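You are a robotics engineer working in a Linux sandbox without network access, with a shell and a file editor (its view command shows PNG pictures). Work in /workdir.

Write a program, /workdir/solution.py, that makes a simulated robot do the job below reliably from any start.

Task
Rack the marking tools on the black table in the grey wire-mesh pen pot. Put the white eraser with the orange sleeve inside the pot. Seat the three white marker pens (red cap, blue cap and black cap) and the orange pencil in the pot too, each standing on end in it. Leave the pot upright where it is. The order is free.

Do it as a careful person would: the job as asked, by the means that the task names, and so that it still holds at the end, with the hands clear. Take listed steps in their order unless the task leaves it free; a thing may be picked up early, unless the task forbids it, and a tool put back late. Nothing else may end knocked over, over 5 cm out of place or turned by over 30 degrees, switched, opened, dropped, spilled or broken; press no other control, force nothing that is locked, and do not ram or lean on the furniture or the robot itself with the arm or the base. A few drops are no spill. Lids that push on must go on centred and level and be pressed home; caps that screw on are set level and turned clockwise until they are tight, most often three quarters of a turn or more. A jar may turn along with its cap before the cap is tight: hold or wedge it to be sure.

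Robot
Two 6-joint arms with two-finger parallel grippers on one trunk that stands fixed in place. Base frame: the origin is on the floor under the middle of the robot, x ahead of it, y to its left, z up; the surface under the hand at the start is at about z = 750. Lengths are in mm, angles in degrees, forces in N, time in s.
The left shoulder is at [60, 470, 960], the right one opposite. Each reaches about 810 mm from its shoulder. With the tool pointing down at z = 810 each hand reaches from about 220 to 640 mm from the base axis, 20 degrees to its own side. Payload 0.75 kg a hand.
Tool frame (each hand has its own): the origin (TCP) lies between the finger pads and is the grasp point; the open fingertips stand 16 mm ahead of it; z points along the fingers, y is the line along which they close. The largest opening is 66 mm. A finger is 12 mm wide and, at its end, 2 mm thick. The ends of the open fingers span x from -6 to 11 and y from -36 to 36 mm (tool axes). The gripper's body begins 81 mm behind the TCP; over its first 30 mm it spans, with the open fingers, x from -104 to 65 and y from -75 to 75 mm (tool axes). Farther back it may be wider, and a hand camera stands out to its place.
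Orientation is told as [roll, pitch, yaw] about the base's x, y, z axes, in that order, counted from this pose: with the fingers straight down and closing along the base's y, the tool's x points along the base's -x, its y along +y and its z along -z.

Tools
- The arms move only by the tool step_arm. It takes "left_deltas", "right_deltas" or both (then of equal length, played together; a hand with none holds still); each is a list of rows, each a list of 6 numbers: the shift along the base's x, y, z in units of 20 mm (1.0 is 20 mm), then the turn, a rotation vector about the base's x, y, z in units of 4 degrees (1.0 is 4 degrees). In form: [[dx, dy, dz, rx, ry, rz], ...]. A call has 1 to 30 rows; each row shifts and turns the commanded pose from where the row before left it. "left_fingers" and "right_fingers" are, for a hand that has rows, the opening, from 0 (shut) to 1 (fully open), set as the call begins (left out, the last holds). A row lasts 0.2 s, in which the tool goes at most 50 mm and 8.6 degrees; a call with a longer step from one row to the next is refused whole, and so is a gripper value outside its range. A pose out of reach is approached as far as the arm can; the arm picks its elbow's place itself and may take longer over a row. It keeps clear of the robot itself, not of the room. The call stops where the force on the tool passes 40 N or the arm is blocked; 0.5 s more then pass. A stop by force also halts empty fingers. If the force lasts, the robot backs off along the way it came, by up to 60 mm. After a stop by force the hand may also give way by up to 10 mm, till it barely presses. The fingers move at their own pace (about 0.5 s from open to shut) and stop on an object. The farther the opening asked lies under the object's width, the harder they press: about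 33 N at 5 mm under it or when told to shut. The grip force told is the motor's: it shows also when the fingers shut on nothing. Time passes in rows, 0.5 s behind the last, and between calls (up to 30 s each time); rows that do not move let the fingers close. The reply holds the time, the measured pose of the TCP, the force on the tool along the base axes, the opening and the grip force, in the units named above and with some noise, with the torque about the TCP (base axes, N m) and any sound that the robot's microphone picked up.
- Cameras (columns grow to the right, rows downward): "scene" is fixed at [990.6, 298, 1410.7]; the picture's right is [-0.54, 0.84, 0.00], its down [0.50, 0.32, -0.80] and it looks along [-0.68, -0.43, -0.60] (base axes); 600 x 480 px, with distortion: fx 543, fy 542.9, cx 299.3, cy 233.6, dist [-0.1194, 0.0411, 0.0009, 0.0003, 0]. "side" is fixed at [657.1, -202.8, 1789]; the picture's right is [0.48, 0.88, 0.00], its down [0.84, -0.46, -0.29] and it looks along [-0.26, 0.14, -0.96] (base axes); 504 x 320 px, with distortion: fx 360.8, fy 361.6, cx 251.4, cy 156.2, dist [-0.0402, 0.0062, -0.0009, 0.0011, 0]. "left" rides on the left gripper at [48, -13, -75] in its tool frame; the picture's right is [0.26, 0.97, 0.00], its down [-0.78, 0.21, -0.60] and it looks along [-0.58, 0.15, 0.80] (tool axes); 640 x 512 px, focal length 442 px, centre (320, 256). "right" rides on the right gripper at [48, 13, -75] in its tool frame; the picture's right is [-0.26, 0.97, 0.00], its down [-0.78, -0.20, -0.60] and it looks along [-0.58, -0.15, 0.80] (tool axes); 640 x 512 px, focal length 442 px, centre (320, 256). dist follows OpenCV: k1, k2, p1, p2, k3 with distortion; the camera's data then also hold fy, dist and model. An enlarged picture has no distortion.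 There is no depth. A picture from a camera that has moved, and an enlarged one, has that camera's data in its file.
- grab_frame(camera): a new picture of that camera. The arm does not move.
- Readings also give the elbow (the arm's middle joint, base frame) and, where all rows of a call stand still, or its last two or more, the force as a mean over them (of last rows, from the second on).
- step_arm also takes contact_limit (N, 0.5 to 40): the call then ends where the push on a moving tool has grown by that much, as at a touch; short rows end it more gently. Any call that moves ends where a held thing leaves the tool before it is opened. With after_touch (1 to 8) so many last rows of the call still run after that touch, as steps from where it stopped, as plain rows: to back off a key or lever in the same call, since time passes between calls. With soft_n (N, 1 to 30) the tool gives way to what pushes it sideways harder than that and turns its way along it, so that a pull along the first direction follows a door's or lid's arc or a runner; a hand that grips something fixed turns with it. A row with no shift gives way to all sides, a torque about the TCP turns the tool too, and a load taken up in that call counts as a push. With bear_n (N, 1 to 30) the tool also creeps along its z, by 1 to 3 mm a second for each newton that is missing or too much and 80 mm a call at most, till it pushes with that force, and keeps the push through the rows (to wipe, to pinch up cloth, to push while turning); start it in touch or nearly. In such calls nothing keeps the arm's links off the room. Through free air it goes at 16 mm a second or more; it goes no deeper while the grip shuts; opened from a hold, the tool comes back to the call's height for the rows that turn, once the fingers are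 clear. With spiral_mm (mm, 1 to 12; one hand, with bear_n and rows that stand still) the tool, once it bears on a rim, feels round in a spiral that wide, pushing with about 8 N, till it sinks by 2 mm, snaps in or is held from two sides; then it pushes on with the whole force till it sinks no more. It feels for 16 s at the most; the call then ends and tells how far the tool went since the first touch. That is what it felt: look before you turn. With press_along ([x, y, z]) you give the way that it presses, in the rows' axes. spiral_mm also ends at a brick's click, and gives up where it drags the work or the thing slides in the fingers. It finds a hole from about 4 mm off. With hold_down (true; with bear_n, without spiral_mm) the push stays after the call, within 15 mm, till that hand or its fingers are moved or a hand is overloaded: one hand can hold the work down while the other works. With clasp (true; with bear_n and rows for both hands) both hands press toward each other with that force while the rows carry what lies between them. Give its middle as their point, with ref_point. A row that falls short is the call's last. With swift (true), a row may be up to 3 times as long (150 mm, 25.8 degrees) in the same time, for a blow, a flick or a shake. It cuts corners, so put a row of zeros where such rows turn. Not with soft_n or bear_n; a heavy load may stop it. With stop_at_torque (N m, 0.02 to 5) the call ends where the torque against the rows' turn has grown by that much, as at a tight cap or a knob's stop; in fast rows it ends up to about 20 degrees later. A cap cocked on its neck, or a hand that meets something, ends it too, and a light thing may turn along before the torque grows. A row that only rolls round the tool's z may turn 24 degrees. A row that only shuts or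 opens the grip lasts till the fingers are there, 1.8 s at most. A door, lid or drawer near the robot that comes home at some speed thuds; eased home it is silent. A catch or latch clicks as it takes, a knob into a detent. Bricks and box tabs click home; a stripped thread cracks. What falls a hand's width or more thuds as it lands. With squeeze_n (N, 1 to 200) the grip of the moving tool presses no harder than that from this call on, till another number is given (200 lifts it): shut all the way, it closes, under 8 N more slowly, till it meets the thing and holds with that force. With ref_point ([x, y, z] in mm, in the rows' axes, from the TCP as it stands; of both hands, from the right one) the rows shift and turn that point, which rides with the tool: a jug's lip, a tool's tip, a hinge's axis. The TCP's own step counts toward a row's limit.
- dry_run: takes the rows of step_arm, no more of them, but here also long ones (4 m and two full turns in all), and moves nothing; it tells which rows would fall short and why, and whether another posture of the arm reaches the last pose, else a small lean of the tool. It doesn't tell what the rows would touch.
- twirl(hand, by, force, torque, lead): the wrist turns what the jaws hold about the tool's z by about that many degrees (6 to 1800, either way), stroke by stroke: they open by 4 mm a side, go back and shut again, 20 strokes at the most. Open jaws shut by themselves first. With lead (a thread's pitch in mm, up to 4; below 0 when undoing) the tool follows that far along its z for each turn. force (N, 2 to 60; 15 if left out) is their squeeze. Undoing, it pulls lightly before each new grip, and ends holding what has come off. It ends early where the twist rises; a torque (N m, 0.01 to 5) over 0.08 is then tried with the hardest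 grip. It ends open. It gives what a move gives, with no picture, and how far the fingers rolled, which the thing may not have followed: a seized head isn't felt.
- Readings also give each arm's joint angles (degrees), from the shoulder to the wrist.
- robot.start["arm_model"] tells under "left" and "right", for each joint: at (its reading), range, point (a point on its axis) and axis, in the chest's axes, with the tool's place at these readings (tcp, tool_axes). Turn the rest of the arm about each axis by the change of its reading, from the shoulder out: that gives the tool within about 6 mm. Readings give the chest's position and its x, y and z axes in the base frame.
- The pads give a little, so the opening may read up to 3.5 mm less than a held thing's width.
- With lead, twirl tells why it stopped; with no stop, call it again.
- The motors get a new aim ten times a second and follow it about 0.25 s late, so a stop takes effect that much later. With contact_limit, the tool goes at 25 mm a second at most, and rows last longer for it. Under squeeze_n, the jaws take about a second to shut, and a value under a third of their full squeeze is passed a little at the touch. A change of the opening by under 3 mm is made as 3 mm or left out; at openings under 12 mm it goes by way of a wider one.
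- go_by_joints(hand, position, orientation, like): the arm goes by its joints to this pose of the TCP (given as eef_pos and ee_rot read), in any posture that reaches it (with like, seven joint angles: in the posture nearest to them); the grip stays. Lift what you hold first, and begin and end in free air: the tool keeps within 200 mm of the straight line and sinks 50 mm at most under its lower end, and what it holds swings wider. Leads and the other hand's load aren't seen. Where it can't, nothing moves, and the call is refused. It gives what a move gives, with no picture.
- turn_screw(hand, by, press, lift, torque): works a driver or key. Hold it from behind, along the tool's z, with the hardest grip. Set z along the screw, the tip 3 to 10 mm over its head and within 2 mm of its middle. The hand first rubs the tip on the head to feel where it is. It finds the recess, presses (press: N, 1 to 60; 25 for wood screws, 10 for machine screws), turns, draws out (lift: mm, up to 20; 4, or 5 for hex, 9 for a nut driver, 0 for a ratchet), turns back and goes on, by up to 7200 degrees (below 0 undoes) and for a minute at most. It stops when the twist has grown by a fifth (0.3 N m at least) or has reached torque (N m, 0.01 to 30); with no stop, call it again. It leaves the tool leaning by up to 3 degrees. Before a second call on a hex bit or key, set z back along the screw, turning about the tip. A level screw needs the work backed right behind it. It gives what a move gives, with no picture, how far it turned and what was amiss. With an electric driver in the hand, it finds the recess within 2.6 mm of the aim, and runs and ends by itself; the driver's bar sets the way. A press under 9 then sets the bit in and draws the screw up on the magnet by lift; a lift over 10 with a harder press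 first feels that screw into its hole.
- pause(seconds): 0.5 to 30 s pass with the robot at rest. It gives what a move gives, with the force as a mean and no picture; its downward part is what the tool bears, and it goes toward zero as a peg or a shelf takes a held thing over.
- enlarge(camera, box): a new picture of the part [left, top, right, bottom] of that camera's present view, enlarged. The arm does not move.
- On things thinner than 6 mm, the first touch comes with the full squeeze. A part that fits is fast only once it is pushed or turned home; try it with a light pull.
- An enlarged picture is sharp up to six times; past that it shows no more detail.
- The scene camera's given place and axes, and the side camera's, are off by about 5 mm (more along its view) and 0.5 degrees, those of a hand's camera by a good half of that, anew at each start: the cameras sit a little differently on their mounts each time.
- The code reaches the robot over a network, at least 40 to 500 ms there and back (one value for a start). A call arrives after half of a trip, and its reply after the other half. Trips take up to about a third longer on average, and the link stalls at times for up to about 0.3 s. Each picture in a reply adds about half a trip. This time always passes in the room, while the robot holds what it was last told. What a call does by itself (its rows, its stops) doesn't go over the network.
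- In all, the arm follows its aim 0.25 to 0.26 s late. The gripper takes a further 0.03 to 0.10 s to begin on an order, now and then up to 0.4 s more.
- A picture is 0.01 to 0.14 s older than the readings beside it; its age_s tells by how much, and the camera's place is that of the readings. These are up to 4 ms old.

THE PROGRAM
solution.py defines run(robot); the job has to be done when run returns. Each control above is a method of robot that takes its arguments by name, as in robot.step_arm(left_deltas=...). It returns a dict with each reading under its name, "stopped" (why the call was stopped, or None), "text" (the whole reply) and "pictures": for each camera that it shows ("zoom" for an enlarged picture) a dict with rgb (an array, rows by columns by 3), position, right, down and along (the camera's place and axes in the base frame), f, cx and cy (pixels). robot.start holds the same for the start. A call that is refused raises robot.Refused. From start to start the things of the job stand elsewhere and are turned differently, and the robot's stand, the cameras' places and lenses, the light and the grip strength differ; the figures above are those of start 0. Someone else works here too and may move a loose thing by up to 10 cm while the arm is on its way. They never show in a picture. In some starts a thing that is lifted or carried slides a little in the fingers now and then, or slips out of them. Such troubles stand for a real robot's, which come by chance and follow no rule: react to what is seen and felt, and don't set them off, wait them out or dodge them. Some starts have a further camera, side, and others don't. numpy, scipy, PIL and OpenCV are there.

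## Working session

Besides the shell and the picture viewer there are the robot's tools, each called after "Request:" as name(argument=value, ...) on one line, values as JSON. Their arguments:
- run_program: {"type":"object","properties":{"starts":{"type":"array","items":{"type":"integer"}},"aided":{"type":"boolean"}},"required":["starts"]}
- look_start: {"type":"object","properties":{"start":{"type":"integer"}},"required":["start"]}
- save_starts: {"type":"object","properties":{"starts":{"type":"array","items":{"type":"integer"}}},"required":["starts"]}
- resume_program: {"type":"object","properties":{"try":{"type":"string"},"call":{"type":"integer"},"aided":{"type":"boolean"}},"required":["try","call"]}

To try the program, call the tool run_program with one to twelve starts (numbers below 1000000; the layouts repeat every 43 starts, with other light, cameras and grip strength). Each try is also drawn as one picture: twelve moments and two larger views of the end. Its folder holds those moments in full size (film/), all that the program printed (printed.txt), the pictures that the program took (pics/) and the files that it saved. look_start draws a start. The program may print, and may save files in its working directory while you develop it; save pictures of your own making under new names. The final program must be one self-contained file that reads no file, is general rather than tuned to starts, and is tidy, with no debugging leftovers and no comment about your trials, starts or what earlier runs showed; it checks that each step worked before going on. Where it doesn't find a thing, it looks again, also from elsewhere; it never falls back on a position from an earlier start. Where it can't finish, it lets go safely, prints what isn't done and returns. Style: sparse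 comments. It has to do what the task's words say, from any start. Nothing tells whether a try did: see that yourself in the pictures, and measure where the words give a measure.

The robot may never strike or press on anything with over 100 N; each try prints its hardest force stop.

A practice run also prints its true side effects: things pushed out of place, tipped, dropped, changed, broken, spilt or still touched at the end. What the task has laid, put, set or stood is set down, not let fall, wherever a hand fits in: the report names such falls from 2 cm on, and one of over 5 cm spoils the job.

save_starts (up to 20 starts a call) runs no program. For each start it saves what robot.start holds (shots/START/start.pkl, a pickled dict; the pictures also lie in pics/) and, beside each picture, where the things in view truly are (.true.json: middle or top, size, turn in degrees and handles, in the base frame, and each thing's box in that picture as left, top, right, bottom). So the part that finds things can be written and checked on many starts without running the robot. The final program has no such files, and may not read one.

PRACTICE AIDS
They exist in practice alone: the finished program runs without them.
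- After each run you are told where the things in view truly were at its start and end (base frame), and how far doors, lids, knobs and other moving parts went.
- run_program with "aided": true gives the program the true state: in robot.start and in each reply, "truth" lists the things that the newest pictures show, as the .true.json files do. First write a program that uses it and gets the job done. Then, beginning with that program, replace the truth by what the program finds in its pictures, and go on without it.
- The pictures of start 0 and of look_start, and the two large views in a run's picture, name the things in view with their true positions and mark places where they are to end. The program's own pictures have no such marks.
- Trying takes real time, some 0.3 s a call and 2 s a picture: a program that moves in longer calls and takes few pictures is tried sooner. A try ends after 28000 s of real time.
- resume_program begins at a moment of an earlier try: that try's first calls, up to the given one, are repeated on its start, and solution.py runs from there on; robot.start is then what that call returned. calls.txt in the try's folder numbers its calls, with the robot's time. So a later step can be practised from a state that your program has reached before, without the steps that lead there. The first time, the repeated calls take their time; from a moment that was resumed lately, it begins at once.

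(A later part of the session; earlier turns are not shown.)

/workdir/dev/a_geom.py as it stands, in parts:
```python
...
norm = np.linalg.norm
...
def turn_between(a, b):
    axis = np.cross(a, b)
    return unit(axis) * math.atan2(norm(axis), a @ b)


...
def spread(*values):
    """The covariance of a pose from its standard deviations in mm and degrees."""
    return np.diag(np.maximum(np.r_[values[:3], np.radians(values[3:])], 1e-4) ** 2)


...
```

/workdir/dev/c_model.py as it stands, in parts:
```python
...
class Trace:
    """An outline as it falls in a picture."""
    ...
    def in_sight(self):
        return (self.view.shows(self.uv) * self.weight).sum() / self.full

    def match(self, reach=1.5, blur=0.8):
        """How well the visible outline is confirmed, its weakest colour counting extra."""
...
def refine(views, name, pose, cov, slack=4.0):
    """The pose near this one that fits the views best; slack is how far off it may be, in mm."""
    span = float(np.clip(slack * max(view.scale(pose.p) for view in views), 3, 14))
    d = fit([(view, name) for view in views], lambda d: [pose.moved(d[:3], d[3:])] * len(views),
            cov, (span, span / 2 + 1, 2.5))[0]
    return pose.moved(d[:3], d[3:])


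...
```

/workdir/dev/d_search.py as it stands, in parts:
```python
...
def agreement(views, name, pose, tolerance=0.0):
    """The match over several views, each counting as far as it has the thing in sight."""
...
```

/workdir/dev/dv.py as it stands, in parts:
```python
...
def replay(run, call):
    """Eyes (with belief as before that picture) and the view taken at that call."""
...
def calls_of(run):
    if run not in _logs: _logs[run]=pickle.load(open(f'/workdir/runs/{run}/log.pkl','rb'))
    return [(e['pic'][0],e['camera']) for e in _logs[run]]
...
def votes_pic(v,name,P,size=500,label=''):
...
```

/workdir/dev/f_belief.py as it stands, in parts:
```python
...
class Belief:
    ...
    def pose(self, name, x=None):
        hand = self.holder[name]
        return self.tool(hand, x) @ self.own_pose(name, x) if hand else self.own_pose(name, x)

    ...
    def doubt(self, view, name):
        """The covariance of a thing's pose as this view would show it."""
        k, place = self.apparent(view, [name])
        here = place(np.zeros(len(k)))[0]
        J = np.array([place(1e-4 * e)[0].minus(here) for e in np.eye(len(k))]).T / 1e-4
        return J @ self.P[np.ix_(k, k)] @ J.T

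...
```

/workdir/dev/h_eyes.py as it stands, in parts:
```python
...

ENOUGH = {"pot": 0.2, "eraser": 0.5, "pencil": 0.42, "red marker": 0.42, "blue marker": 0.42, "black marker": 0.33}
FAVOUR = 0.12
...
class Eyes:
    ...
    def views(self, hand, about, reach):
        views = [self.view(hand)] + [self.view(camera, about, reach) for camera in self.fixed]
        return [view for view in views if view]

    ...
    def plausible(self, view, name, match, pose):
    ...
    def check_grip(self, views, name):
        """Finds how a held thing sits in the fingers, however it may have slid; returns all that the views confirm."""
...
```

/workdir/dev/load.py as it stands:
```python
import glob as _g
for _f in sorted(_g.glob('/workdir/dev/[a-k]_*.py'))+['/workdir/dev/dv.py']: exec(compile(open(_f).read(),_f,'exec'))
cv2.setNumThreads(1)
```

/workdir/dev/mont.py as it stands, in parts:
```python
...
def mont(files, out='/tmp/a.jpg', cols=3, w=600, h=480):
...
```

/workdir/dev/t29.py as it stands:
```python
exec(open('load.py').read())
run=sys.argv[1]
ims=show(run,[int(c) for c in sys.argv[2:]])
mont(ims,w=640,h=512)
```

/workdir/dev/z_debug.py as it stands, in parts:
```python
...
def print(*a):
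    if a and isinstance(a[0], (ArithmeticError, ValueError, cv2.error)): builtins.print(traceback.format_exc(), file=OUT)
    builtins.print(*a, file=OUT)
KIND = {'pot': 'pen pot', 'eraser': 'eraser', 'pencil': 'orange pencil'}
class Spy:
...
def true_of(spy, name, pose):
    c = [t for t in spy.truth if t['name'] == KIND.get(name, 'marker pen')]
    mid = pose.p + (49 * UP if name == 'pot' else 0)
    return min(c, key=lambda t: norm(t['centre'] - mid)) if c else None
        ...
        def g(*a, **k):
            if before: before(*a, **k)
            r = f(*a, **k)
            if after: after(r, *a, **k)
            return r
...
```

View /tmp/a.jpg

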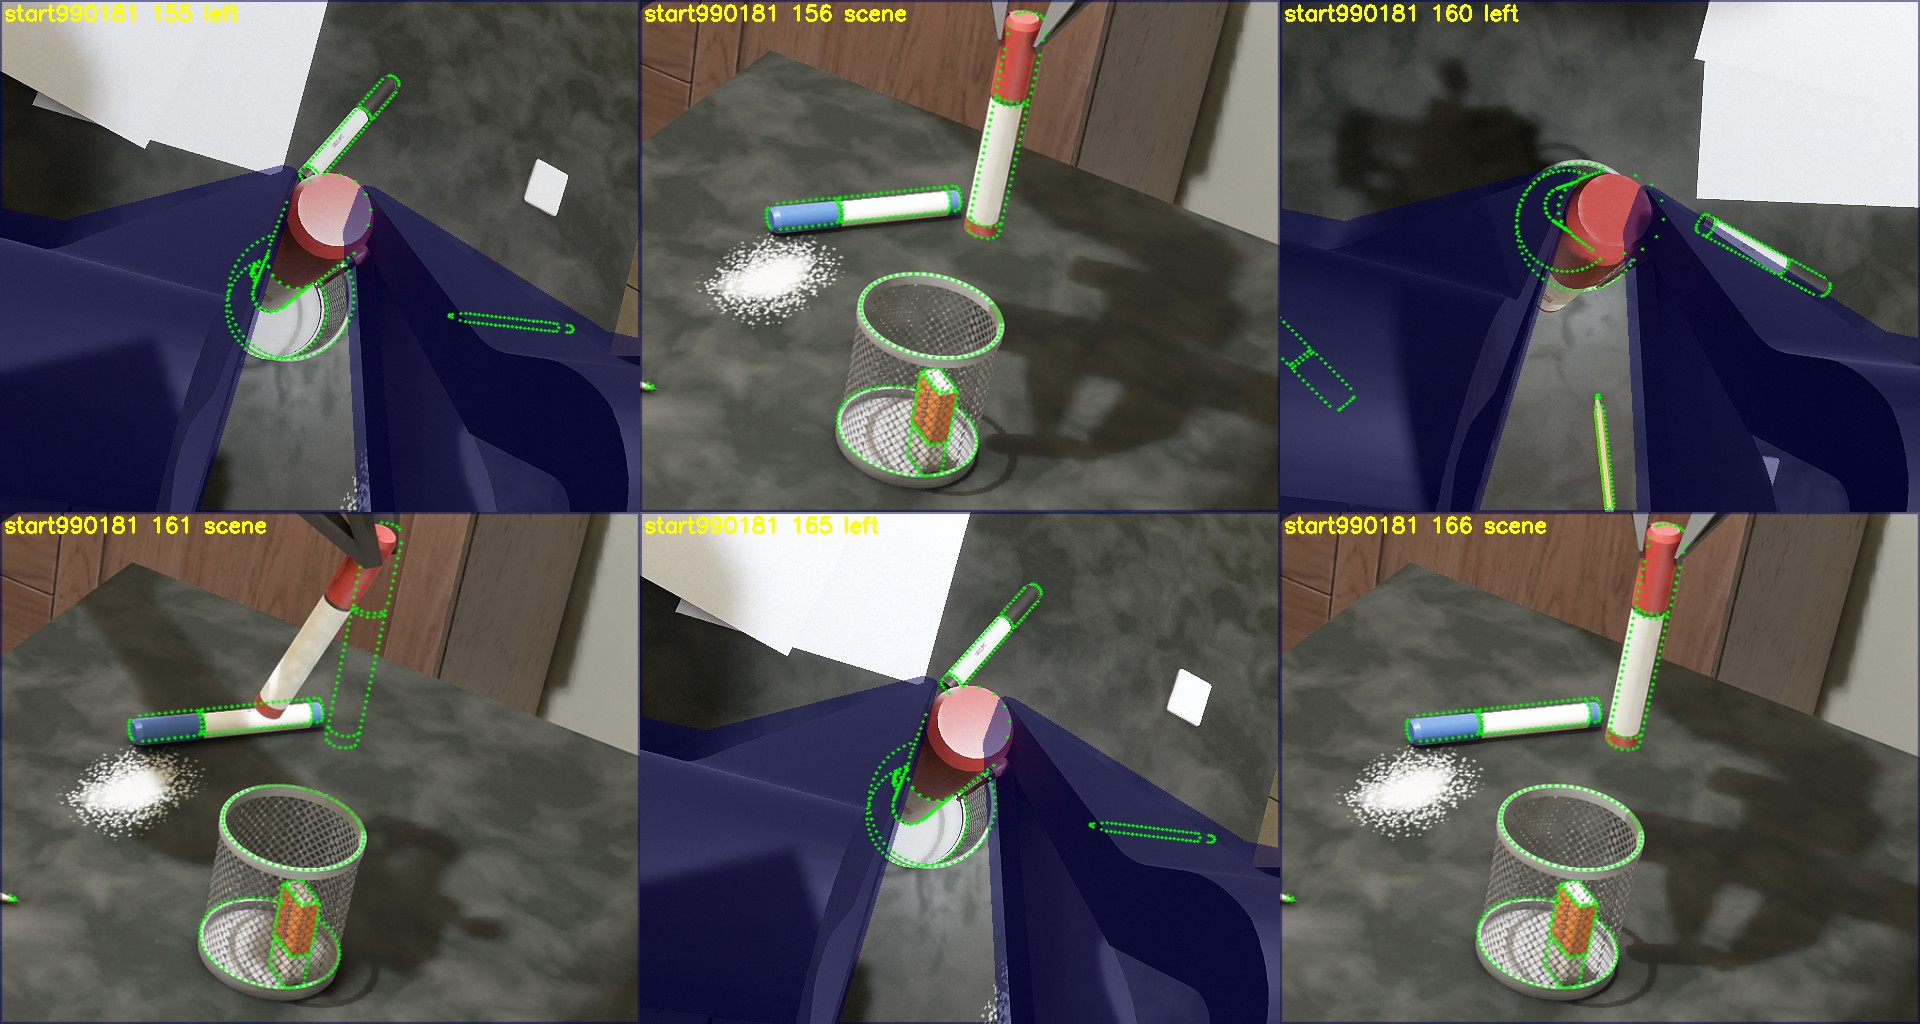

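```bash
cd /workdir/dev && cat > t53.py <<'EOF'
import re,glob,numpy as np
rows=[]
for f in sorted(glob.glob('/workdir/runs/0[12]*_start*/dbg.txt')):
    run=f.split('/')[-2]
    if int(run[:3])<15: continue
    L=open(f).read().split('\n')
    for i,l in enumerate(L):
        m=re.match(r'\[(\d+)\] pursue n=(\d+) score ([-\d.]+) (\w+)\[([^\]]*)\].* moved \[([^\]]*)\] (\d+)deg (.*)',l)
        if not m or not 150<int(m[2])<420: continue
        if not re.match(r'\[%s\] t='%m[1],L[i+1]): continue
        e=np.array(m[5].split(),float); mv=np.array(m[6].split(),float); d=int(m[7])
        rows.append((run,int(m[1]),m[4],float(m[3]),np.linalg.norm(e),np.linalg.norm(e-mv),np.linalg.norm(mv),d,m[8]))
print(len(rows))
big=[r for r in rows if (r[6]>7 or r[7]>6) and r[3]>.28]
print(len(big),'right',sum(r[4]<r[5] for r in big))
for r in big:
    if r[4]>r[5] and '990181' not in r[0]: print('WRONG %s %d %s s%.2f after %.0f before %.0f mv %.0f %ddeg %s'%r)
import pickle; pickle.dump(rows,open('/tmp/grips.pkl','wb'))
for r in rows:
    if r not in big and r[4]>11: print('MISSED %s %d %s s%.2f after %.0f before %.0f mv %.0f %ddeg %s'%r)
EOF
python3 t53.py
```

```text
1137
62 right 32
WRONG 016_start29 270 pen s0.77 after 20 before 5 mv 22 0deg le:0.00/0.0 sc:0.77/0.6 si:0.00/0.0
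WRONG 018_start4311 238 pen s0.44 after 20 before 16 mv 27 17deg ri:0.48/0.3 sc:0.02/0.0
WRONG 018_start47 372 pen s0.78 after 13 before 6 mv 12 1deg le:0.78/0.4 sc:0.00/0.0
WRONG 018_start50 171 blu s0.63 after 45 before 2 mv 44 37deg le:0.68/1.0 sc:0.16/0.1
WRONG 018_start50 177 blu s0.64 after 44 before 4 mv 42 37deg le:0.69/1.0 sc:0.19/0.1
WRONG 018_start50 209 blu s0.64 after 43 before 3 mv 41 37deg le:0.68/1.0 sc:0.19/0.1
WRONG 018_start50 219 blu s0.65 after 43 before 3 mv 41 36deg le:0.70/1.0 sc:0.19/0.1
WRONG 018_start50 225 blu s0.66 after 44 before 4 mv 41 37deg le:0.71/1.0 sc:0.19/0.1
WRONG 018_start50 235 blu s0.62 after 45 before 2 mv 43 36deg le:0.67/1.0 sc:0.17/0.1
WRONG 018_start50 245 blu s0.67 after 44 before 3 mv 41 36deg le:0.72/0.9 sc:0.19/0.1
WRONG 018_start50 259 blu s0.66 after 43 before 2 mv 41 36deg le:0.71/0.9 sc:0.20/0.1
WRONG 018_start52 297 pen s0.76 after 5 before 1 mv 4 8deg le:0.04/0.1 sc:0.86/0.9
WRONG 018_start860019 37 era s0.74 after 18 before 9 mv 11 20deg ri:0.84/0.4 sc:0.08/0.1
WRONG 019_start98 71 era s0.83 after 13 before 4 mv 12 23deg le:0.83/0.6 sc:0.00/0.0
WRONG 019_start98 107 era s0.72 after 9 before 1 mv 9 20deg le:0.72/0.3 sc:0.00/0.0
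WRONG 020_start376951 320 bla s0.45 after 7 before 4 mv 5 7deg le:0.35/0.5 sc:0.38/0.2 si:0.56/0.7
WRONG 021_start259550 253 bla s0.35 after 25 before 7 mv 18 17deg le:0.35/0.6 sc:0.00/0.0
WRONG 021_start259550 272 bla s0.31 after 26 before 6 mv 20 13deg le:0.31/0.8 sc:0.00/0.0
WRONG 021_start489240 245 pen s0.31 after 25 before 2 mv 25 10deg le:0.38/0.2 sc:0.00/0.0
WRONG 021_start489240 260 pen s0.57 after 16 before 6 mv 13 0deg le:0.17/0.1 sc:0.66/0.9
WRONG 021_start814651 438 pen s0.64 after 7 before 1 mv 7 4deg ri:0.00/0.1 sc:0.72/0.9
MISSED 015_start7 86 era s0.56 after 11 before 9 mv 3 0deg le:0.36/0.6 sc:0.75/0.9 si:0.00/0.0
MISSED 018_start4311 242 pen s0.51 after 13 before 16 mv 4 0deg ri:0.15/0.3 sc:0.71/0.7
MISSED 018_start46 252 bla s0.19 after 28 before 11 mv 17 17deg le:0.20/0.8 sc:0.04/0.0
MISSED 018_start50 262 blu s0.29 after 42 before 42 mv 1 1deg le:0.34/1.0 sc:-0.00/0.1
MISSED 018_start860018 34 era s0.51 after 14 before 10 mv 5 0deg ri:0.38/0.6 sc:0.64/0.9
MISSED 019_start130 289 pen s0.17 after 19 before 3 mv 19 20deg le:0.20/0.3 sc:0.00/0.0
MISSED 019_start130 304 pen s0.24 after 30 before 3 mv 29 29deg le:0.24/0.9 sc:0.00/0.0
MISSED 019_start860018 35 era s0.48 after 14 before 12 mv 5 1deg ri:0.34/0.6 sc:0.62/0.9
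MISSED 019_start91 96 red s0.81 after 11 before 11 mv 3 1deg ri:0.67/0.5 sc:0.94/0.7
MISSED 021_start165470 37 era s0.62 after 12 before 12 mv 2 1deg le:0.39/0.5 sc:0.81/0.9
MISSED 021_start165470 41 era s0.57 after 11 before 12 mv 2 1deg le:0.31/0.6 sc:0.81/0.9
MISSED 021_start259550 267 bla s0.28 after 22 before 6 mv 18 19deg le:0.28/0.8 sc:0.00/0.0
MISSED 021_start259550 277 bla s0.31 after 26 before 27 mv 1 2deg le:0.40/0.6 sc:-0.10/0.1
MISSED 021_start262150 35 era s0.49 after 11 before 12 mv 3 1deg ri:0.21/0.6 sc:0.76/0.9
MISSED 021_start262150 39 era s0.75 after 11 before 12 mv 3 1deg ri:0.65/0.6 sc:0.85/0.9
MISSED 021_start262150 64 era s0.60 after 12 before 12 mv 1 2deg ri:0.46/0.7 sc:0.73/0.7
MISSED 021_start262150 67 era s0.49 after 13 before 12 mv 2 0deg ri:0.32/0.7 sc:0.67/0.8
MISSED 021_start262150 116 red s0.74 after 11 before 12 mv 2 1deg le:0.62/0.8 sc:0.85/0.8
MISSED 021_start262150 156 blu s0.71 after 11 before 11 mv 0 0deg le:0.73/0.8 sc:0.70/1.0
MISSED 021_start262150 203 bla s0.53 after 12 before 12 mv 2 1deg ri:0.40/0.7 sc:0.65/1.0
MISSED 021_start262150 209 bla s0.50 after 11 before 11 mv 0 1deg ri:0.30/0.6 sc:0.69/1.0
MISSED 021_start489240 265 pen s0.65 after 18 before 17 mv 3 2deg le:0.03/0.1 sc:0.72/0.9
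MISSED 021_start489240 268 pen s0.64 after 19 before 19 mv 0 0deg le:0.03/0.1 sc:0.71/0.9
MISSED 021_start489240 274 pen s0.65 after 18 before 18 mv 0 0deg le:0.03/0.1 sc:0.73/0.9
MISSED 021_start489240 279 pen s0.57 after 18 before 19 mv 1 0deg le:0.07/0.1 sc:0.63/0.9
```

```bash
cd /workdir/dev && cat > t54.py <<'EOF'
exec(open('load.py').read())
rows=pickle.load(open('/tmp/grips.pkl','rb'))
big=[r for r in rows if (r[6]>7 or r[7]>6) and r[3]>.15]
P0=pursue
FULL={'era':'eraser','pen':'pencil','red':'red marker','blu':'blue marker','bla':'black marker'}
def pursue(views,n,g,cov,allowed=lambda p:True):
    first=refine(views,n,g[0],cov); s,p=P0(views,n,g,cov,allowed)
    f=lambda P:'%.2f '%agreement(views,n,P)+' '.join('%5.2f/%.1f'%(Trace(v,n,P).match(),Trace(v,n,P).in_sight()) for v in views)
    T=min((t for t in views[0].truth if t['name']=={'eraser':'eraser','pencil':'orange pencil'}.get(n,'marker pen')),key=lambda t:norm(g[0].p-t['centre']),default=None)
    err=lambda P: norm(P.p-T['centre']) if T else -1
    print('%s e%2.0f->%2.0f mv%2.0f %2.0fd | %s | %s'%(label,err(first),err(p),norm(p.p-first.p),math.degrees(norm(turn_between(p.R[:,0],first.R[:,0]))),f(first),f(p)),flush=True); return s,p
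seen={}
for r in big[int(sys.argv[1])::2]:
    run,c=r[:2]; seen[run]=seen.get(run,0)+1
    if seen[run]>3: continue
    cs=dict(calls_of(run)); E,v=replay(run,c); vs=[v]
    for k in (1,2):
        if cs.get(c+k) in ('scene','side'): vs.append(replay(run,c+k)[1])
        else: break
    label='%s %-10s %3d %s'%('R' if r[4]<r[5] else 'W',run[:4]+run[9:],c,r[2])
    E.observe=lambda v:set()
    E.check_grip(vs,FULL[r[2]])
EOF
(python3 t54.py 0 > /tmp/o0 & python3 t54.py 1 > /tmp/o1; wait); sort /tmp/o0 /tmp/o1
```

```text
R 018_4311   245 pen e12-> 4 mv10  1d | 0.53  0.21/0.3  0.77/0.4 | 0.59  0.29/0.3  0.75/0.5
R 018_46     259 bla e11-> 6 mv10  7d | 0.06  0.07/0.5 -0.03/0.0 | 0.45  0.47/0.5  0.00/0.0
R 018_47     376 pen e12-> 4 mv11  0d | 0.56  0.33/0.3  0.68/1.0 | 0.79  0.56/0.3  0.92/0.9
R 018_50     174 blu e43-> 2 mv41 37d | 0.36  0.43/1.0  0.01/0.1 | 0.59  0.37/0.9  0.88/0.4
R 018_50     180 blu e42-> 3 mv40 37d | 0.32  0.36/1.0 -0.03/0.1 | 0.55  0.29/0.9  0.89/0.4
R 018_50     212 blu e42-> 2 mv40 37d | 0.39  0.45/1.0 -0.01/0.1 | 0.69  0.53/0.8  0.89/0.5
R 018_860019  40 era e12-> 9 mv 3  7d | 0.42  0.10/0.5  0.70/0.8 | 0.76  0.71/0.5  0.81/0.8
R 019_102    171 blu e 5-> 2 mv 5  4d | 0.32  0.06/0.5  0.55/1.0 | 0.47  0.12/0.5  0.76/1.0
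R 019_140    227 pen e19->12 mv17 19d | 0.06  0.10/0.4  0.02/0.3 | 0.64  0.76/0.4 -0.02/0.1
R 019_140    230 pen e 6-> 6 mv 0  0d | 0.71  0.45/0.4  0.88/1.0 | 0.71  0.45/0.4  0.88/1.0
R 019_98     110 era e 8-> 3 mv10 16d | 0.16  0.02/0.5  0.37/0.4 | 0.56  0.58/0.5  0.54/0.5
R 021_259550 256 bla e25-> 6 mv22 19d | 0.02  0.01/1.0  0.03/0.5 | 0.33  0.29/0.6  0.40/0.3
R 021_259550 280 bla e24-> 6 mv20 16d | 0.02  0.05/0.8 -0.00/0.7 | 0.32  0.08/0.6  0.58/0.5
R 021_259550 333 pen e 8-> 5 mv 7  4d | 0.39  0.48/0.3  0.34/0.5 | 0.50  0.53/0.3  0.47/0.5
R 021_390853 305 pen e11-> 3 mv14  1d | 0.48  0.25/0.2  0.56/0.9 | 0.57  0.28/0.2  0.69/0.9
R 021_489240 248 pen e27-> 4 mv26  2d | 0.37  0.28/0.3  0.41/1.0 | 0.56  0.23/0.1  0.64/1.0
R 021_990181 160 red e25-> 3 mv23 21d | 0.09  0.19/0.4  0.03/0.9 | 0.58  0.35/0.5  0.78/0.9
R 021_990181 170 red e27-> 4 mv27 20d | 0.03  0.11/0.4 -0.02/0.9 | 0.60  0.34/0.5  0.81/0.9
R 021_990181 184 red e29-> 5 mv28 21d | 0.15  0.42/0.4 -0.04/0.8 | 0.52  0.19/0.5  0.79/0.9
W 016_29     270 pen e 3-> 3 mv 0  0d | 0.74  0.72/0.4  0.87/0.7  0.28/0.1 | 0.74  0.72/0.4  0.87/0.7  0.28/0.1
W 018_4311   238 pen e16->20 mv27 17d | -0.02 -0.05/0.1 -0.00/0.0 | 0.44  0.48/0.3  0.02/0.0
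W 018_46     252 bla e11->28 mv17 18d | 0.06  0.06/0.5  0.08/0.0 | 0.19  0.20/0.8  0.04/0.0
W 018_47     372 pen e 6->13 mv13  2d | 0.68  0.68/0.4  0.00/0.0 | 0.78  0.78/0.4  0.00/0.0
W 018_50     171 blu e 3-> 3 mv 0  0d | 0.54  0.59/0.8  0.15/0.1 | 0.54  0.59/0.8  0.15/0.1
W 018_50     177 blu e 2-> 2 mv 0  0d | 0.55  0.60/0.8  0.14/0.1 | 0.55  0.60/0.8  0.14/0.1
W 018_50     209 blu e 2-> 2 mv 0  0d | 0.55  0.59/0.8  0.16/0.1 | 0.55  0.59/0.8  0.16/0.1
W 018_52     297 pen e 1-> 5 mv 4  8d | 0.63  0.11/0.1  0.76/1.0 | 0.76  0.04/0.1  0.86/0.9
W 018_860019  37 era e 9->18 mv10 19d | 0.64  0.72/0.5  0.19/0.1 | 0.74  0.84/0.4  0.08/0.1
W 019_130    289 pen e 3->19 mv19 21d | 0.05  0.11/0.1  0.00/0.0 | 0.17  0.20/0.3  0.00/0.0
W 019_130    304 pen e 3->30 mv28 28d | 0.15  0.28/0.2  0.00/0.0 | 0.24  0.24/0.9  0.00/0.0
W 019_98      71 era e 4->12 mv12 23d | 0.53  0.53/0.5  0.00/0.0 | 0.83  0.83/0.6  0.00/0.0
W 019_98     107 era e 2-> 9 mv10 19d | 0.50  0.50/0.5  0.00/0.0 | 0.72  0.72/0.3  0.00/0.0
W 020_376951 320 bla e 6-> 7 mv 2  2d | 0.32  0.11/0.5  0.20/0.1  0.52/0.7 | 0.45  0.35/0.5  0.38/0.2  0.56/0.7
W 021_259550 253 bla e 7->25 mv18 17d | 0.10  0.10/0.6  0.00/0.0 | 0.35  0.35/0.6  0.00/0.0
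W 021_259550 267 bla e 7->22 mv18 19d | 0.16  0.16/0.6  0.00/0.0 | 0.28  0.28/0.8  0.00/0.0
W 021_259550 272 bla e 6->26 mv20 13d | 0.20  0.20/0.6  0.00/0.0 | 0.31  0.31/0.8  0.00/0.0
W 021_489240 245 pen e 2->25 mv25  9d | 0.18  0.36/0.1  0.00/0.0 | 0.31  0.38/0.2  0.00/0.0
W 021_489240 260 pen e 5->16 mv13  1d | 0.51  0.17/0.1  0.59/0.9 | 0.57  0.17/0.1  0.66/0.9
W 021_814651 438 pen e 3-> 7 mv 6  2d | 0.42  0.25/0.2  0.46/0.8 | 0.64  0.00/0.1  0.72/0.9
W 021_990181 155 red e 3->23 mv22 20d | 0.49  0.11/0.6  0.87/1.0 | 0.57  0.52/0.3  0.60/1.0
W 021_990181 165 red e 2->25 mv25 20d | 0.53  0.17/0.6  0.88/1.0 | 0.59  0.49/0.4  0.67/0.9
W 021_990181 179 red e 3->25 mv25 20d | 0.50  0.08/0.5  0.88/1.0 | 0.57  0.42/0.4  0.66/0.9
```

```bash
cd /workdir/dev && awk '/^\[243\]/,/^\[262\]/' /workdir/runs/021_start489240/dbg.txt | grep -v "pursue n=1 " | cut -c1-190; python3 t29.py 021_start489240 249 260 261 265 266 280
```

```text
[243] go [307. 112. 788.] miss 2.5 off [-0.   0.  -4.2] w 6.4 F [14.9, -10.7, -10.9]
[244] go [306. 112. 827.] miss 2.3 off [-0.5 -0.5 -3.6] w 6.4 F [13.2, -11.2, -9.3]
[245] pursue n=406 score 0.31 pen[22.3 10.8  0.2] az24 el10 (T yaw23 tilt1 z803) moved [23.  10.3 -1.4] 10deg le:0.38/0.2 sc:0.00/0.0
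[245] t=572 left: 
[246] t=572 scene: 
[247] travel left [-49.  25.  74.  38.  64. 123.] err 0.2
[248] pursue n=406 score 0.56 pen[-4.   1.5  1. ] az-67 el79 (T yaw-76 tilt87 z892) moved [ -3.3   5.9 -25.3] 10deg le:0.23/0.1 sc:0.64/1.0
[248] t=581 left: 
[249] t=581 scene: pen[-4.7  0.8 -0.4] az-70 el79 (T yaw-76 tilt87 z892) m0.64; pot[-4.4  2.9 -0.7] m0.53
[248] pursue n=480 score 0.35 era[-4.7  2.1 -1.4] az50 el88 (T yaw-90 tilt90 z754) moved [-1.  -0.2 -0.4] 0deg le:0.07/0.0 sc:0.37/0.5
[252] travel left [ -27.   31.   59.  -22.   60. -140.] err 0.5
[253] pursue n=361 score 0.50 pen[-3.6  1.8 -1.3] az-62 el83 (T yaw-75 tilt83 z908) moved [ 1.7 -0.7 -0.8] 0deg le:0.20/0.2 sc:0.58/0.9
[253] t=603 left: 
[254] t=603 scene: pen[-4.2  1.1 -2.5] az-61 el83 (T yaw-75 tilt83 z908) m0.59; pot[-4.4  2.8 -0.7] m0.62
[253] pursue n=470 score 0.36 era[-4.4  2.7 -1. ] az64 el88 (T yaw-90 tilt90 z754) moved [-0.6  0.4  0. ] 1deg le:0.00/0.0 sc:0.36/0.5
[253] pursue n=326 score 0.39 blu[-3.3  3.  -1.5] az-85 el89 (T yaw-11 tilt89 z754) moved [-1.1 -1.2 -1.2] 0deg le:0.16/0.5 sc:0.58/0.6
lower pot cost 1.3 foot [22.5  2.5  0.7] top [ 31.4 -12.9 127.4] az -60
[257] go [ 567.  137. 1013.] miss 0.5 off [-0.3 -0.  -0.6] w 6.4 F [0.0, -0.6, -8.7]
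[258] go [565. 141. 981.] miss 0.8 off [-0.3 -0.3 -1.1] w 6.4 F [22.3, -11.3, 2.6]
[259] t=612 left: 
[260] pursue n=361 score 0.57 pen[ -5.6   2.8 -15. ] az-60 el82 (T yaw-73 tilt82 z865) moved [ -0.2   2.1 -12.6] 0deg le:0.17/0.1 sc:0.66/0.9
[260] t=612 left: 
[261] t=612 scene: pen[ -6.1   2.3 -15.9] az-62 el83 (T yaw-73 tilt82 z865) m0.69; pot[-4.4  2.8 -0.7] m0.57
[260] pursue n=460 score 0.30 era[-4.5  2.6 -0.9] az63 el88 (T yaw-90 tilt90 z754) moved [-0.7  0.3  0.1] 1deg le:0.00/0.0 sc:0.31/0.5
the pencil or the pot has shifted
!!!!! RECOVER 261
[263] go [ 568.  136. 1021.] miss 0.6 off [ 0.3  0.1 -0.9] w 5.9 F [-22.8, 12.0, -7.9]
===== pencil
[265] pursue n=271 score 0.65 pen[ -5.2   3.9 -17.2] az-62 el81 (T yaw-66 tilt83 z906) moved [-1.4  2.5 -1.1] 2deg le:0.03/0.1 sc:0.72/0.9
[265] t=620 left: 
[266] t=620 scene: pen[ -5.3   4.  -17.8] az-62 el81 (T yaw-66 tilt83 z906) m0.73; pot[-4.4  2.8 -0.7] m0.62
[265] pursue n=461 score 0.36 era[-4.4  2.7 -1. ] az72 el89 (T yaw-90 tilt90 z754) moved [-0.6  0.4  0. ] 1deg le:0.00/0.0 sc:0.36/0.5
[267] travel left [ -28.   32.   56.  -22.   62. -141.] err 0.3
[268] pursue n=271 score 0.64 pen[ -5.5   4.3 -17.4] az-58 el82 (T yaw-63 tilt84 z923) moved [-0.1  0.1  0.2] 0deg le:0.03/0.1 sc:0.71/0.9
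[268] t=626 left: 
[269] t=626 scene: pen[ -5.5   4.3 -17.4] az-58 el82 (T yaw-63 tilt84 z923) m0.71; pot[-4.4  2.8 -0.7] m0.63
[268] pursue n=462 score 0.33 era[-4.4  2.6 -0.9] az68 el88 (T yaw-90 tilt90 z754) moved [-0.7  0.3  0.1] 1deg le:0.00/0.0 sc:0.33/0.5
lower pot cost 1.2 foot [22.5  2.5  0.7] top [ 31.4 -12.9 127.5] az -60
[271] go [ 569.  134. 1027.] miss 1.2 off [-0.5  0.3 -0.4] w 5.9 F [12.3, -6.9, -3.5]
[272] go [567. 138. 995.] miss 2.0 off [-0.5 -1.3  2.3] w 5.9 F [23.9, -13.0, 3.4]
[273] t=633 left: 
[274] pursue n=271 score 0.65 pen[ -5.6   4.  -17.1] az-62 el82 (T yaw-67 tilt84 z883) moved [ 0.1 -0.1 -0.2] 0deg le:0.03/0.1 sc:0.73/0.9
[274] t=633 left: 
[275] t=633 scene: pen[ -5.6   4.  -17.2] az-62 el82 (T yaw-67 tilt84 z883) m0.73; pot[-4.5  2.8 -0.8] m0.59
[274] pursue n=466 score 0.32 era[-4.5  2.8 -1. ] az77 el88 (T yaw-90 tilt90 z754) moved [-0.7  0.6 -0. ] 1deg le:0.00/0.0 sc:0.32/0.5
[276] go [564. 142. 968.] miss 1.1 off [ 0.2 -0.7  1.3] w 5.9 F [3.8, -1.8, 7.6]
[277] go [562. 145. 931.] miss 1.2 off [ 1.   0.2 -0. ] w 5.9 F [3.8, -2.3, 7.0]
[278] t=640 left: 
[279] pursue n=271 score 0.57 pen[ -5.7   3.2 -16.8] az-58 el82 (T yaw-65 tilt83 z814) moved [ 0.1 -0.3  0.5] 0deg le:0.07/0.1 sc:0.63/0.9
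[279] t=640 left: 
[280] t=640 scene: pen[ -5.7   3.3 -16.7] az-59 el82 (T yaw-65 tilt83 z814) m0.63; pot[-4.5  2.8 -0.7] m0.47
[279] pursue n=476 score 0.27 era[-2.5 -4.3  0.1] az-40 el88 (T yaw-90 tilt90 z754) moved [ 1.3 -6.6  1.1] 3deg le:0.00/0.1 sc:0.30/0.4
[281] go [559. 149. 897.] miss 1.1 off [-0.2  0.9 -0.2] w 5.9 F [3.9, -1.6, 6.2]
[282] go [558. 151. 884.] miss 0.9 off [-0.2  0.8  0.1] w 5.9 F [3.9, -3.3, 5.8]
[283] grip 15 -> 15.9 tool [557.8 151.  883.7] lowest 868.9
[284] go [560. 148. 908.] miss 1.5 off [-1.   0.2 -1.8] w 15.9 F [-1.2, 1.3, -9.3]
[285] go [ 569.  133. 1035.] miss 0.6 off [ 0.2  0.5 -0.4] w 15.9 F [-23.7, 13.5, -9.9]
[287] travel left [-34.  14.  91.  -1.  58.   1.] err 0.6
[288] t=666 left: pot[-4.2  2.9 -0.8] m0.56
[289] t=666 scene: pot[-4.3  3.1 -0.7] m0.58
[288] pursue n=400 score 0.28 era[-4.3  1.7 -2.1] az34 el88 (T yaw-90 tilt90 z754) moved [-0.5 -0.5 -1.1] 1deg le:0.33/0.6 sc:0.15/0.2
[288] pursue n=1276 score 0.64 pen[-11.5  -8.9   5.7] az-53 el85 (T yaw-116 tilt90 z754) moved [-17.5 -23.5   2.7] 3deg le:0.00/0.0 sc:0.64/0.8
   TRUE eraser [  7.  -2. -14.] yaw -90.0 tilt 90 [754.0, 816.0]
   TRUE pen pot [538.0, 150.0, 799.0] yaw -129.0 tilt 0 [750.0, 848.0]
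   TRUE marker pen [14. 17. 22.] yaw -87.0 tilt 90 [754.0, 889.0]
   TRUE marker pen [ -2. -24.  23.] yaw -7.0 tilt 89 [754.0, 889.0]
   TRUE marker pen [-17.  -6.  19.] yaw 79.0 tilt 113 [752.0, 884.0]
   TRUE orange pencil [ 16. -16.  14.] yaw -116.0 tilt 90 [754.0, 873.0]
[290] travel left [  8. -25. 128.   0.  77.   0.] err 0.3
strays []
cpu 93 calls 291 pictures 96 attempts {'eraser': 2, 'pencil': 2, 'red marker': 1, 'blue marker': 1, 'black marker': 2}
left [-0.  -0.3  1.   1.1  0.6 -1.5] [ 1.5 -0.9  3.1] [-0.1  1.7  2.6] sd [0.3 0.5 0.5]
right [-0.   0.3 -0.2  1.1  1.  -3.9] [3.1 0.6 3.1] [ 2.9  1.  -1.8] sd [0.4 0.6 0.7]
scene [-5.6  1.4 -0.5] [ 0.4 -0.4  0. ]
```

View /tmp/a.jpg

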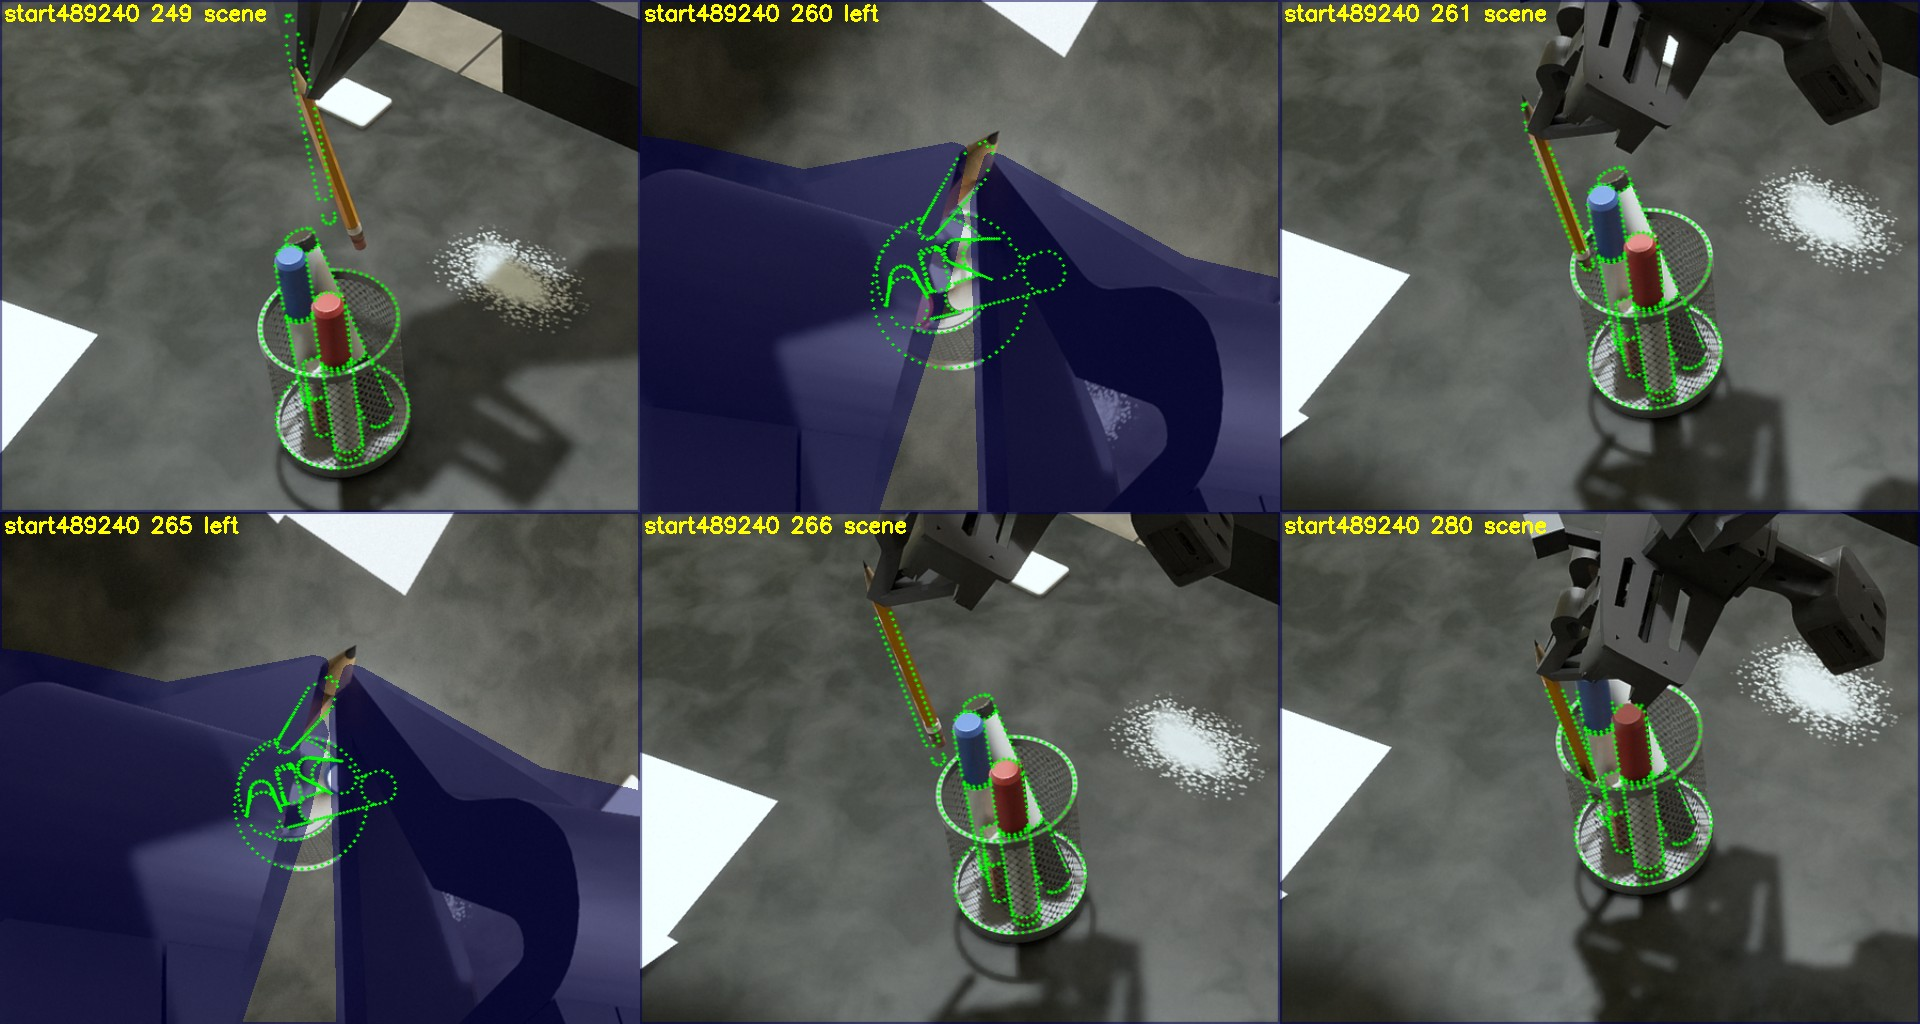

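```bash
cd /workdir/runs && for d in 021_start*; do case $d in *814651|*945662) continue;; esac; if grep -q "isn't where" $d/dbg.txt; then echo "#### $d"; grep -B5 -A9 "isn't where" $d/dbg.txt | grep -vE "travel|^!!|^=====|\] go " | cut -c1-170; fi; done
```

```text
#### 021_start165470
[152] t=274 left: blu[7.7 3.6 0. ] m0.82
[155] t=277 left: 
[156] t=277 scene: pen[8.  4.1 0.6] m0.76; pot[ 8.5  4.9 -0.7] m0.45
the blue marker isn't where it was
[161] t=287 scene: bla[7.7 6.8 0.1] m0.77; pen[7.9 4.1 0.6] m0.89; pot[ 7.2  4.9 -0.8] m0.58
lay blue marker [454.1  85.5 759. ]
[161] discover blu[7.1 3.5 0. ]
plan left cost 0.3 pot slant 66 tool [403. 102. 768.] az -18 cpu 50
#### 021_start259550
[20] t=79 left: era[ 3.3  3.6 -0. ] m0.70
[23] t=84 left: 
[24] t=84 scene: bla[6.3 7.4 0. ] m0.50; pot[ 4.1  4.5 -0.1] m0.64
the eraser isn't where it was
[29] t=97 scene: bla[6.4 7.6 0. ] m0.66; blu[3.3 1.5 0.1] m0.87; pen[4.6 1.8 0.6] m0.89; pot[ 4.2  3.6 -0.1] m0.50; red[ 4.7  3.8 -0. ] m0.88
lay eraser [509.1 149.2 756. ]
[29] discover era[ 5.1  2.2 -0. ]
plan left cost 0.1 lay slant -90 tool [514. 143. 766.] az -49 cpu 21
#### 021_start262150
[178] t=378 right: 
lay black marker [ 397.  -197.6  759.2]
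[179] t=378 scene: bla[-7.1  4.4  0. ] m0.70
the black marker isn't where it was
plan right cost 0.0 pot slant 50 tool [ 367. -248.  767.] az 60 cpu 52
[184] t=385 right: bla[-7.4  4.4 -0. ] m0.77; pot[-9.   5.3 -0.7] m0.68
[187] t=390 right: bla[-7.4  4.4 -0. ] m0.73
#### 021_start390853
[99] t=237 left: red[ 1.3 -1.   0.2] m0.62
[101] t=239 left: 
[102] t=239 scene: blu[-0.9 -0.4  0.1] m0.72
the red marker isn't where it was
[108] t=252 scene: bla[-1.2  2.6 -0. ] m0.73; blu[-0.9 -0.4  0.1] m0.84; pen[-0.4  1.5  0.7] m0.93; pot[-0.8 -0.8 -0.5] m0.52
lay red marker [557.4 123.7 759. ]
[108] discover red[ 1.4 -1.3  0. ]
plan left cost 2.0 pot slant 50 tool [541. 180. 767.] az -73 cpu 40
--
[113] t=268 left: red[ 1.2 -1.2  0. ] m0.62
[115] t=270 left: 
[116] t=270 scene: blu[-1.  -0.3  0.1] m0.75
the red marker isn't where it was
[122] t=283 scene: bla[-1.3  2.7  0. ] m0.73; blu[-1.  -0.3  0.1] m0.84; pen[-0.5  1.5  0.7] m0.93; pot[-0.9 -0.8 -0.6] m0.52
lay red marker [557.3 123.7 759. ]
[122] discover red[ 1.3 -1.3  0. ]
plan left cost 0.1 lay slant -102 tool [557. 119. 770.] az -75 cpu 46
#### 021_start489240
[176] t=425 left: bla[-4.4  0.3  0.3] m0.76
[179] t=428 left: 
[180] t=428 scene: 
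the black marker isn't where it was
[186] t=444 scene: pen[-3.6  1.5  0.3] m0.93; pot[-5.2  1.5 -0.7] m0.66
lay black marker [ 300.3 -130.4  759. ]
[186] discover bla[-3.9  0.6  0. ] az152 el0 (T yaw152 tilt18 z748)
plan right cost 0.3 pot slant 66 tool [ 347. -156.  768.] az 152 cpu 56
#### 021_start602820
[53] t=136 left: era[ 1.8 -2.8  0. ] m0.76; pot[ 1.5 -2.8 -0.2] m0.57
lay eraser [516.6 120.  756.3]
[56] t=140 left: era[-21.4  -3.    0. ] m0.95
the eraser isn't where it was
plan left cost 0.0 stand slant 48 tool [490. 120. 767.] az 0 cpu 28
lay eraser [540.1 119.9 756.1]
[61] t=150 left: era[ 2.2 -3.   0. ] m0.78; pot[ 1.2 -2.9 -0.3] m0.68
plan left cost 2.2 stand slant 55 tool [516. 120. 768.] az -0 cpu 31
--
[276] t=559 left: pen[  9.  -10.5   0.7] m0.64
lay pencil [349.3 194.1 756. ]
[278] t=561 left: pen[ 0.5 -3.6  0.6] m0.80
the pencil isn't where it was
plan left cost 0.6 lay slant 90 tool [324. 216. 766.] az -41 cpu 56
[283] t=571 left: pen[ 0.1 -3.1  0.6] m0.82; pot[ 2.1 -4.6 -0.5] m0.80
[286] t=574 left: pen[-0.2 -2.9  0.7] m0.80
```

```bash
cd /workdir/dev && cat > t55.py <<'EOF'
exec(open('load.py').read())
ims=[]
for run,c,name in (('165470',155,'blue marker'),('259550',23,'eraser'),('262150',178,'black marker'),('390853',101,'red marker'),('489240',179,'black marker'),('602820',56,'eraser')):
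    run='021_start'+run
    for k in (0,1):
        try: E,v=replay(run,c+k)
        except IndexError: continue
        P=E.belief.pose(name); cov=E.belief.doubt(v,name); sigma=math.sqrt(np.linalg.eigvalsh(cov[:3,:3])[-1])
        p=refine([v],name,P,2*cov+spread(1,1,.5,.3,.3,.5),2*sigma+2); t=Trace(v,name,p)
        print(run,c+k,v.camera,'sigma %.1f sight %.2f match %.2f plaus %s'%(sigma,t.in_sight(),t.match(),E.plausible(v,name,.6,p)))
        ims.append(votes_pic(v,name,p,400,label=run[9:]+' '+str(c+k)))
mont(ims,w=400,h=400,cols=4)
EOF
cat mont.py; python3 t55.py
```

```text
import sys, glob, cv2, numpy as np, os
def mont(files, out='/tmp/a.jpg', cols=3, w=600, h=480):
    ims=[]
    for f in files:
        i=cv2.imread(f) if isinstance(f,str) else f
        i=cv2.resize(i,(w,h),interpolation=cv2.INTER_AREA)
        if isinstance(f,str): cv2.putText(i,os.path.basename(f)[:-4],(4,16),0,0.55,(0,255,255),1)
        ims.append(i)
    while len(ims)%cols: ims.append(np.zeros((h,w,3),np.uint8))
    cv2.imwrite(out,np.vstack([np.hstack(ims[j:j+cols]) for j in range(0,len(ims),cols)]),[1,90])
if __name__=='__main__':
    mont(sys.argv[3:],cols=int(sys.argv[1]),w=int(sys.argv[2]),h=int(int(sys.argv[2])*0.8))
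021_start165470 155 left sigma 1.2 sight 0.90 match -0.01 plaus False
021_start165470 156 scene sigma 1.2 sight 1.00 match 0.00 plaus False
021_start259550 23 left sigma 1.7 sight 0.61 match -0.01 plaus True
021_start259550 24 scene sigma 2.1 sight 1.00 match 0.01 plaus True
021_start262150 178 right sigma 1.0 sight 0.77 match 0.06 plaus True
021_start262150 179 scene sigma 0.9 sight 0.79 match -0.03 plaus False
021_start390853 101 left sigma 1.0 sight 1.00 match 0.53 plaus False
021_start390853 102 scene sigma 1.1 sight 0.27 match 0.60 plaus True
021_start489240 179 left sigma 1.1 sight 0.94 match -0.01 plaus False
021_start489240 180 scene sigma 0.8 sight 1.00 match 0.05 plaus False
021_start602820 56 left sigma 1.2 sight 0.60 match 0.70 plaus True
```

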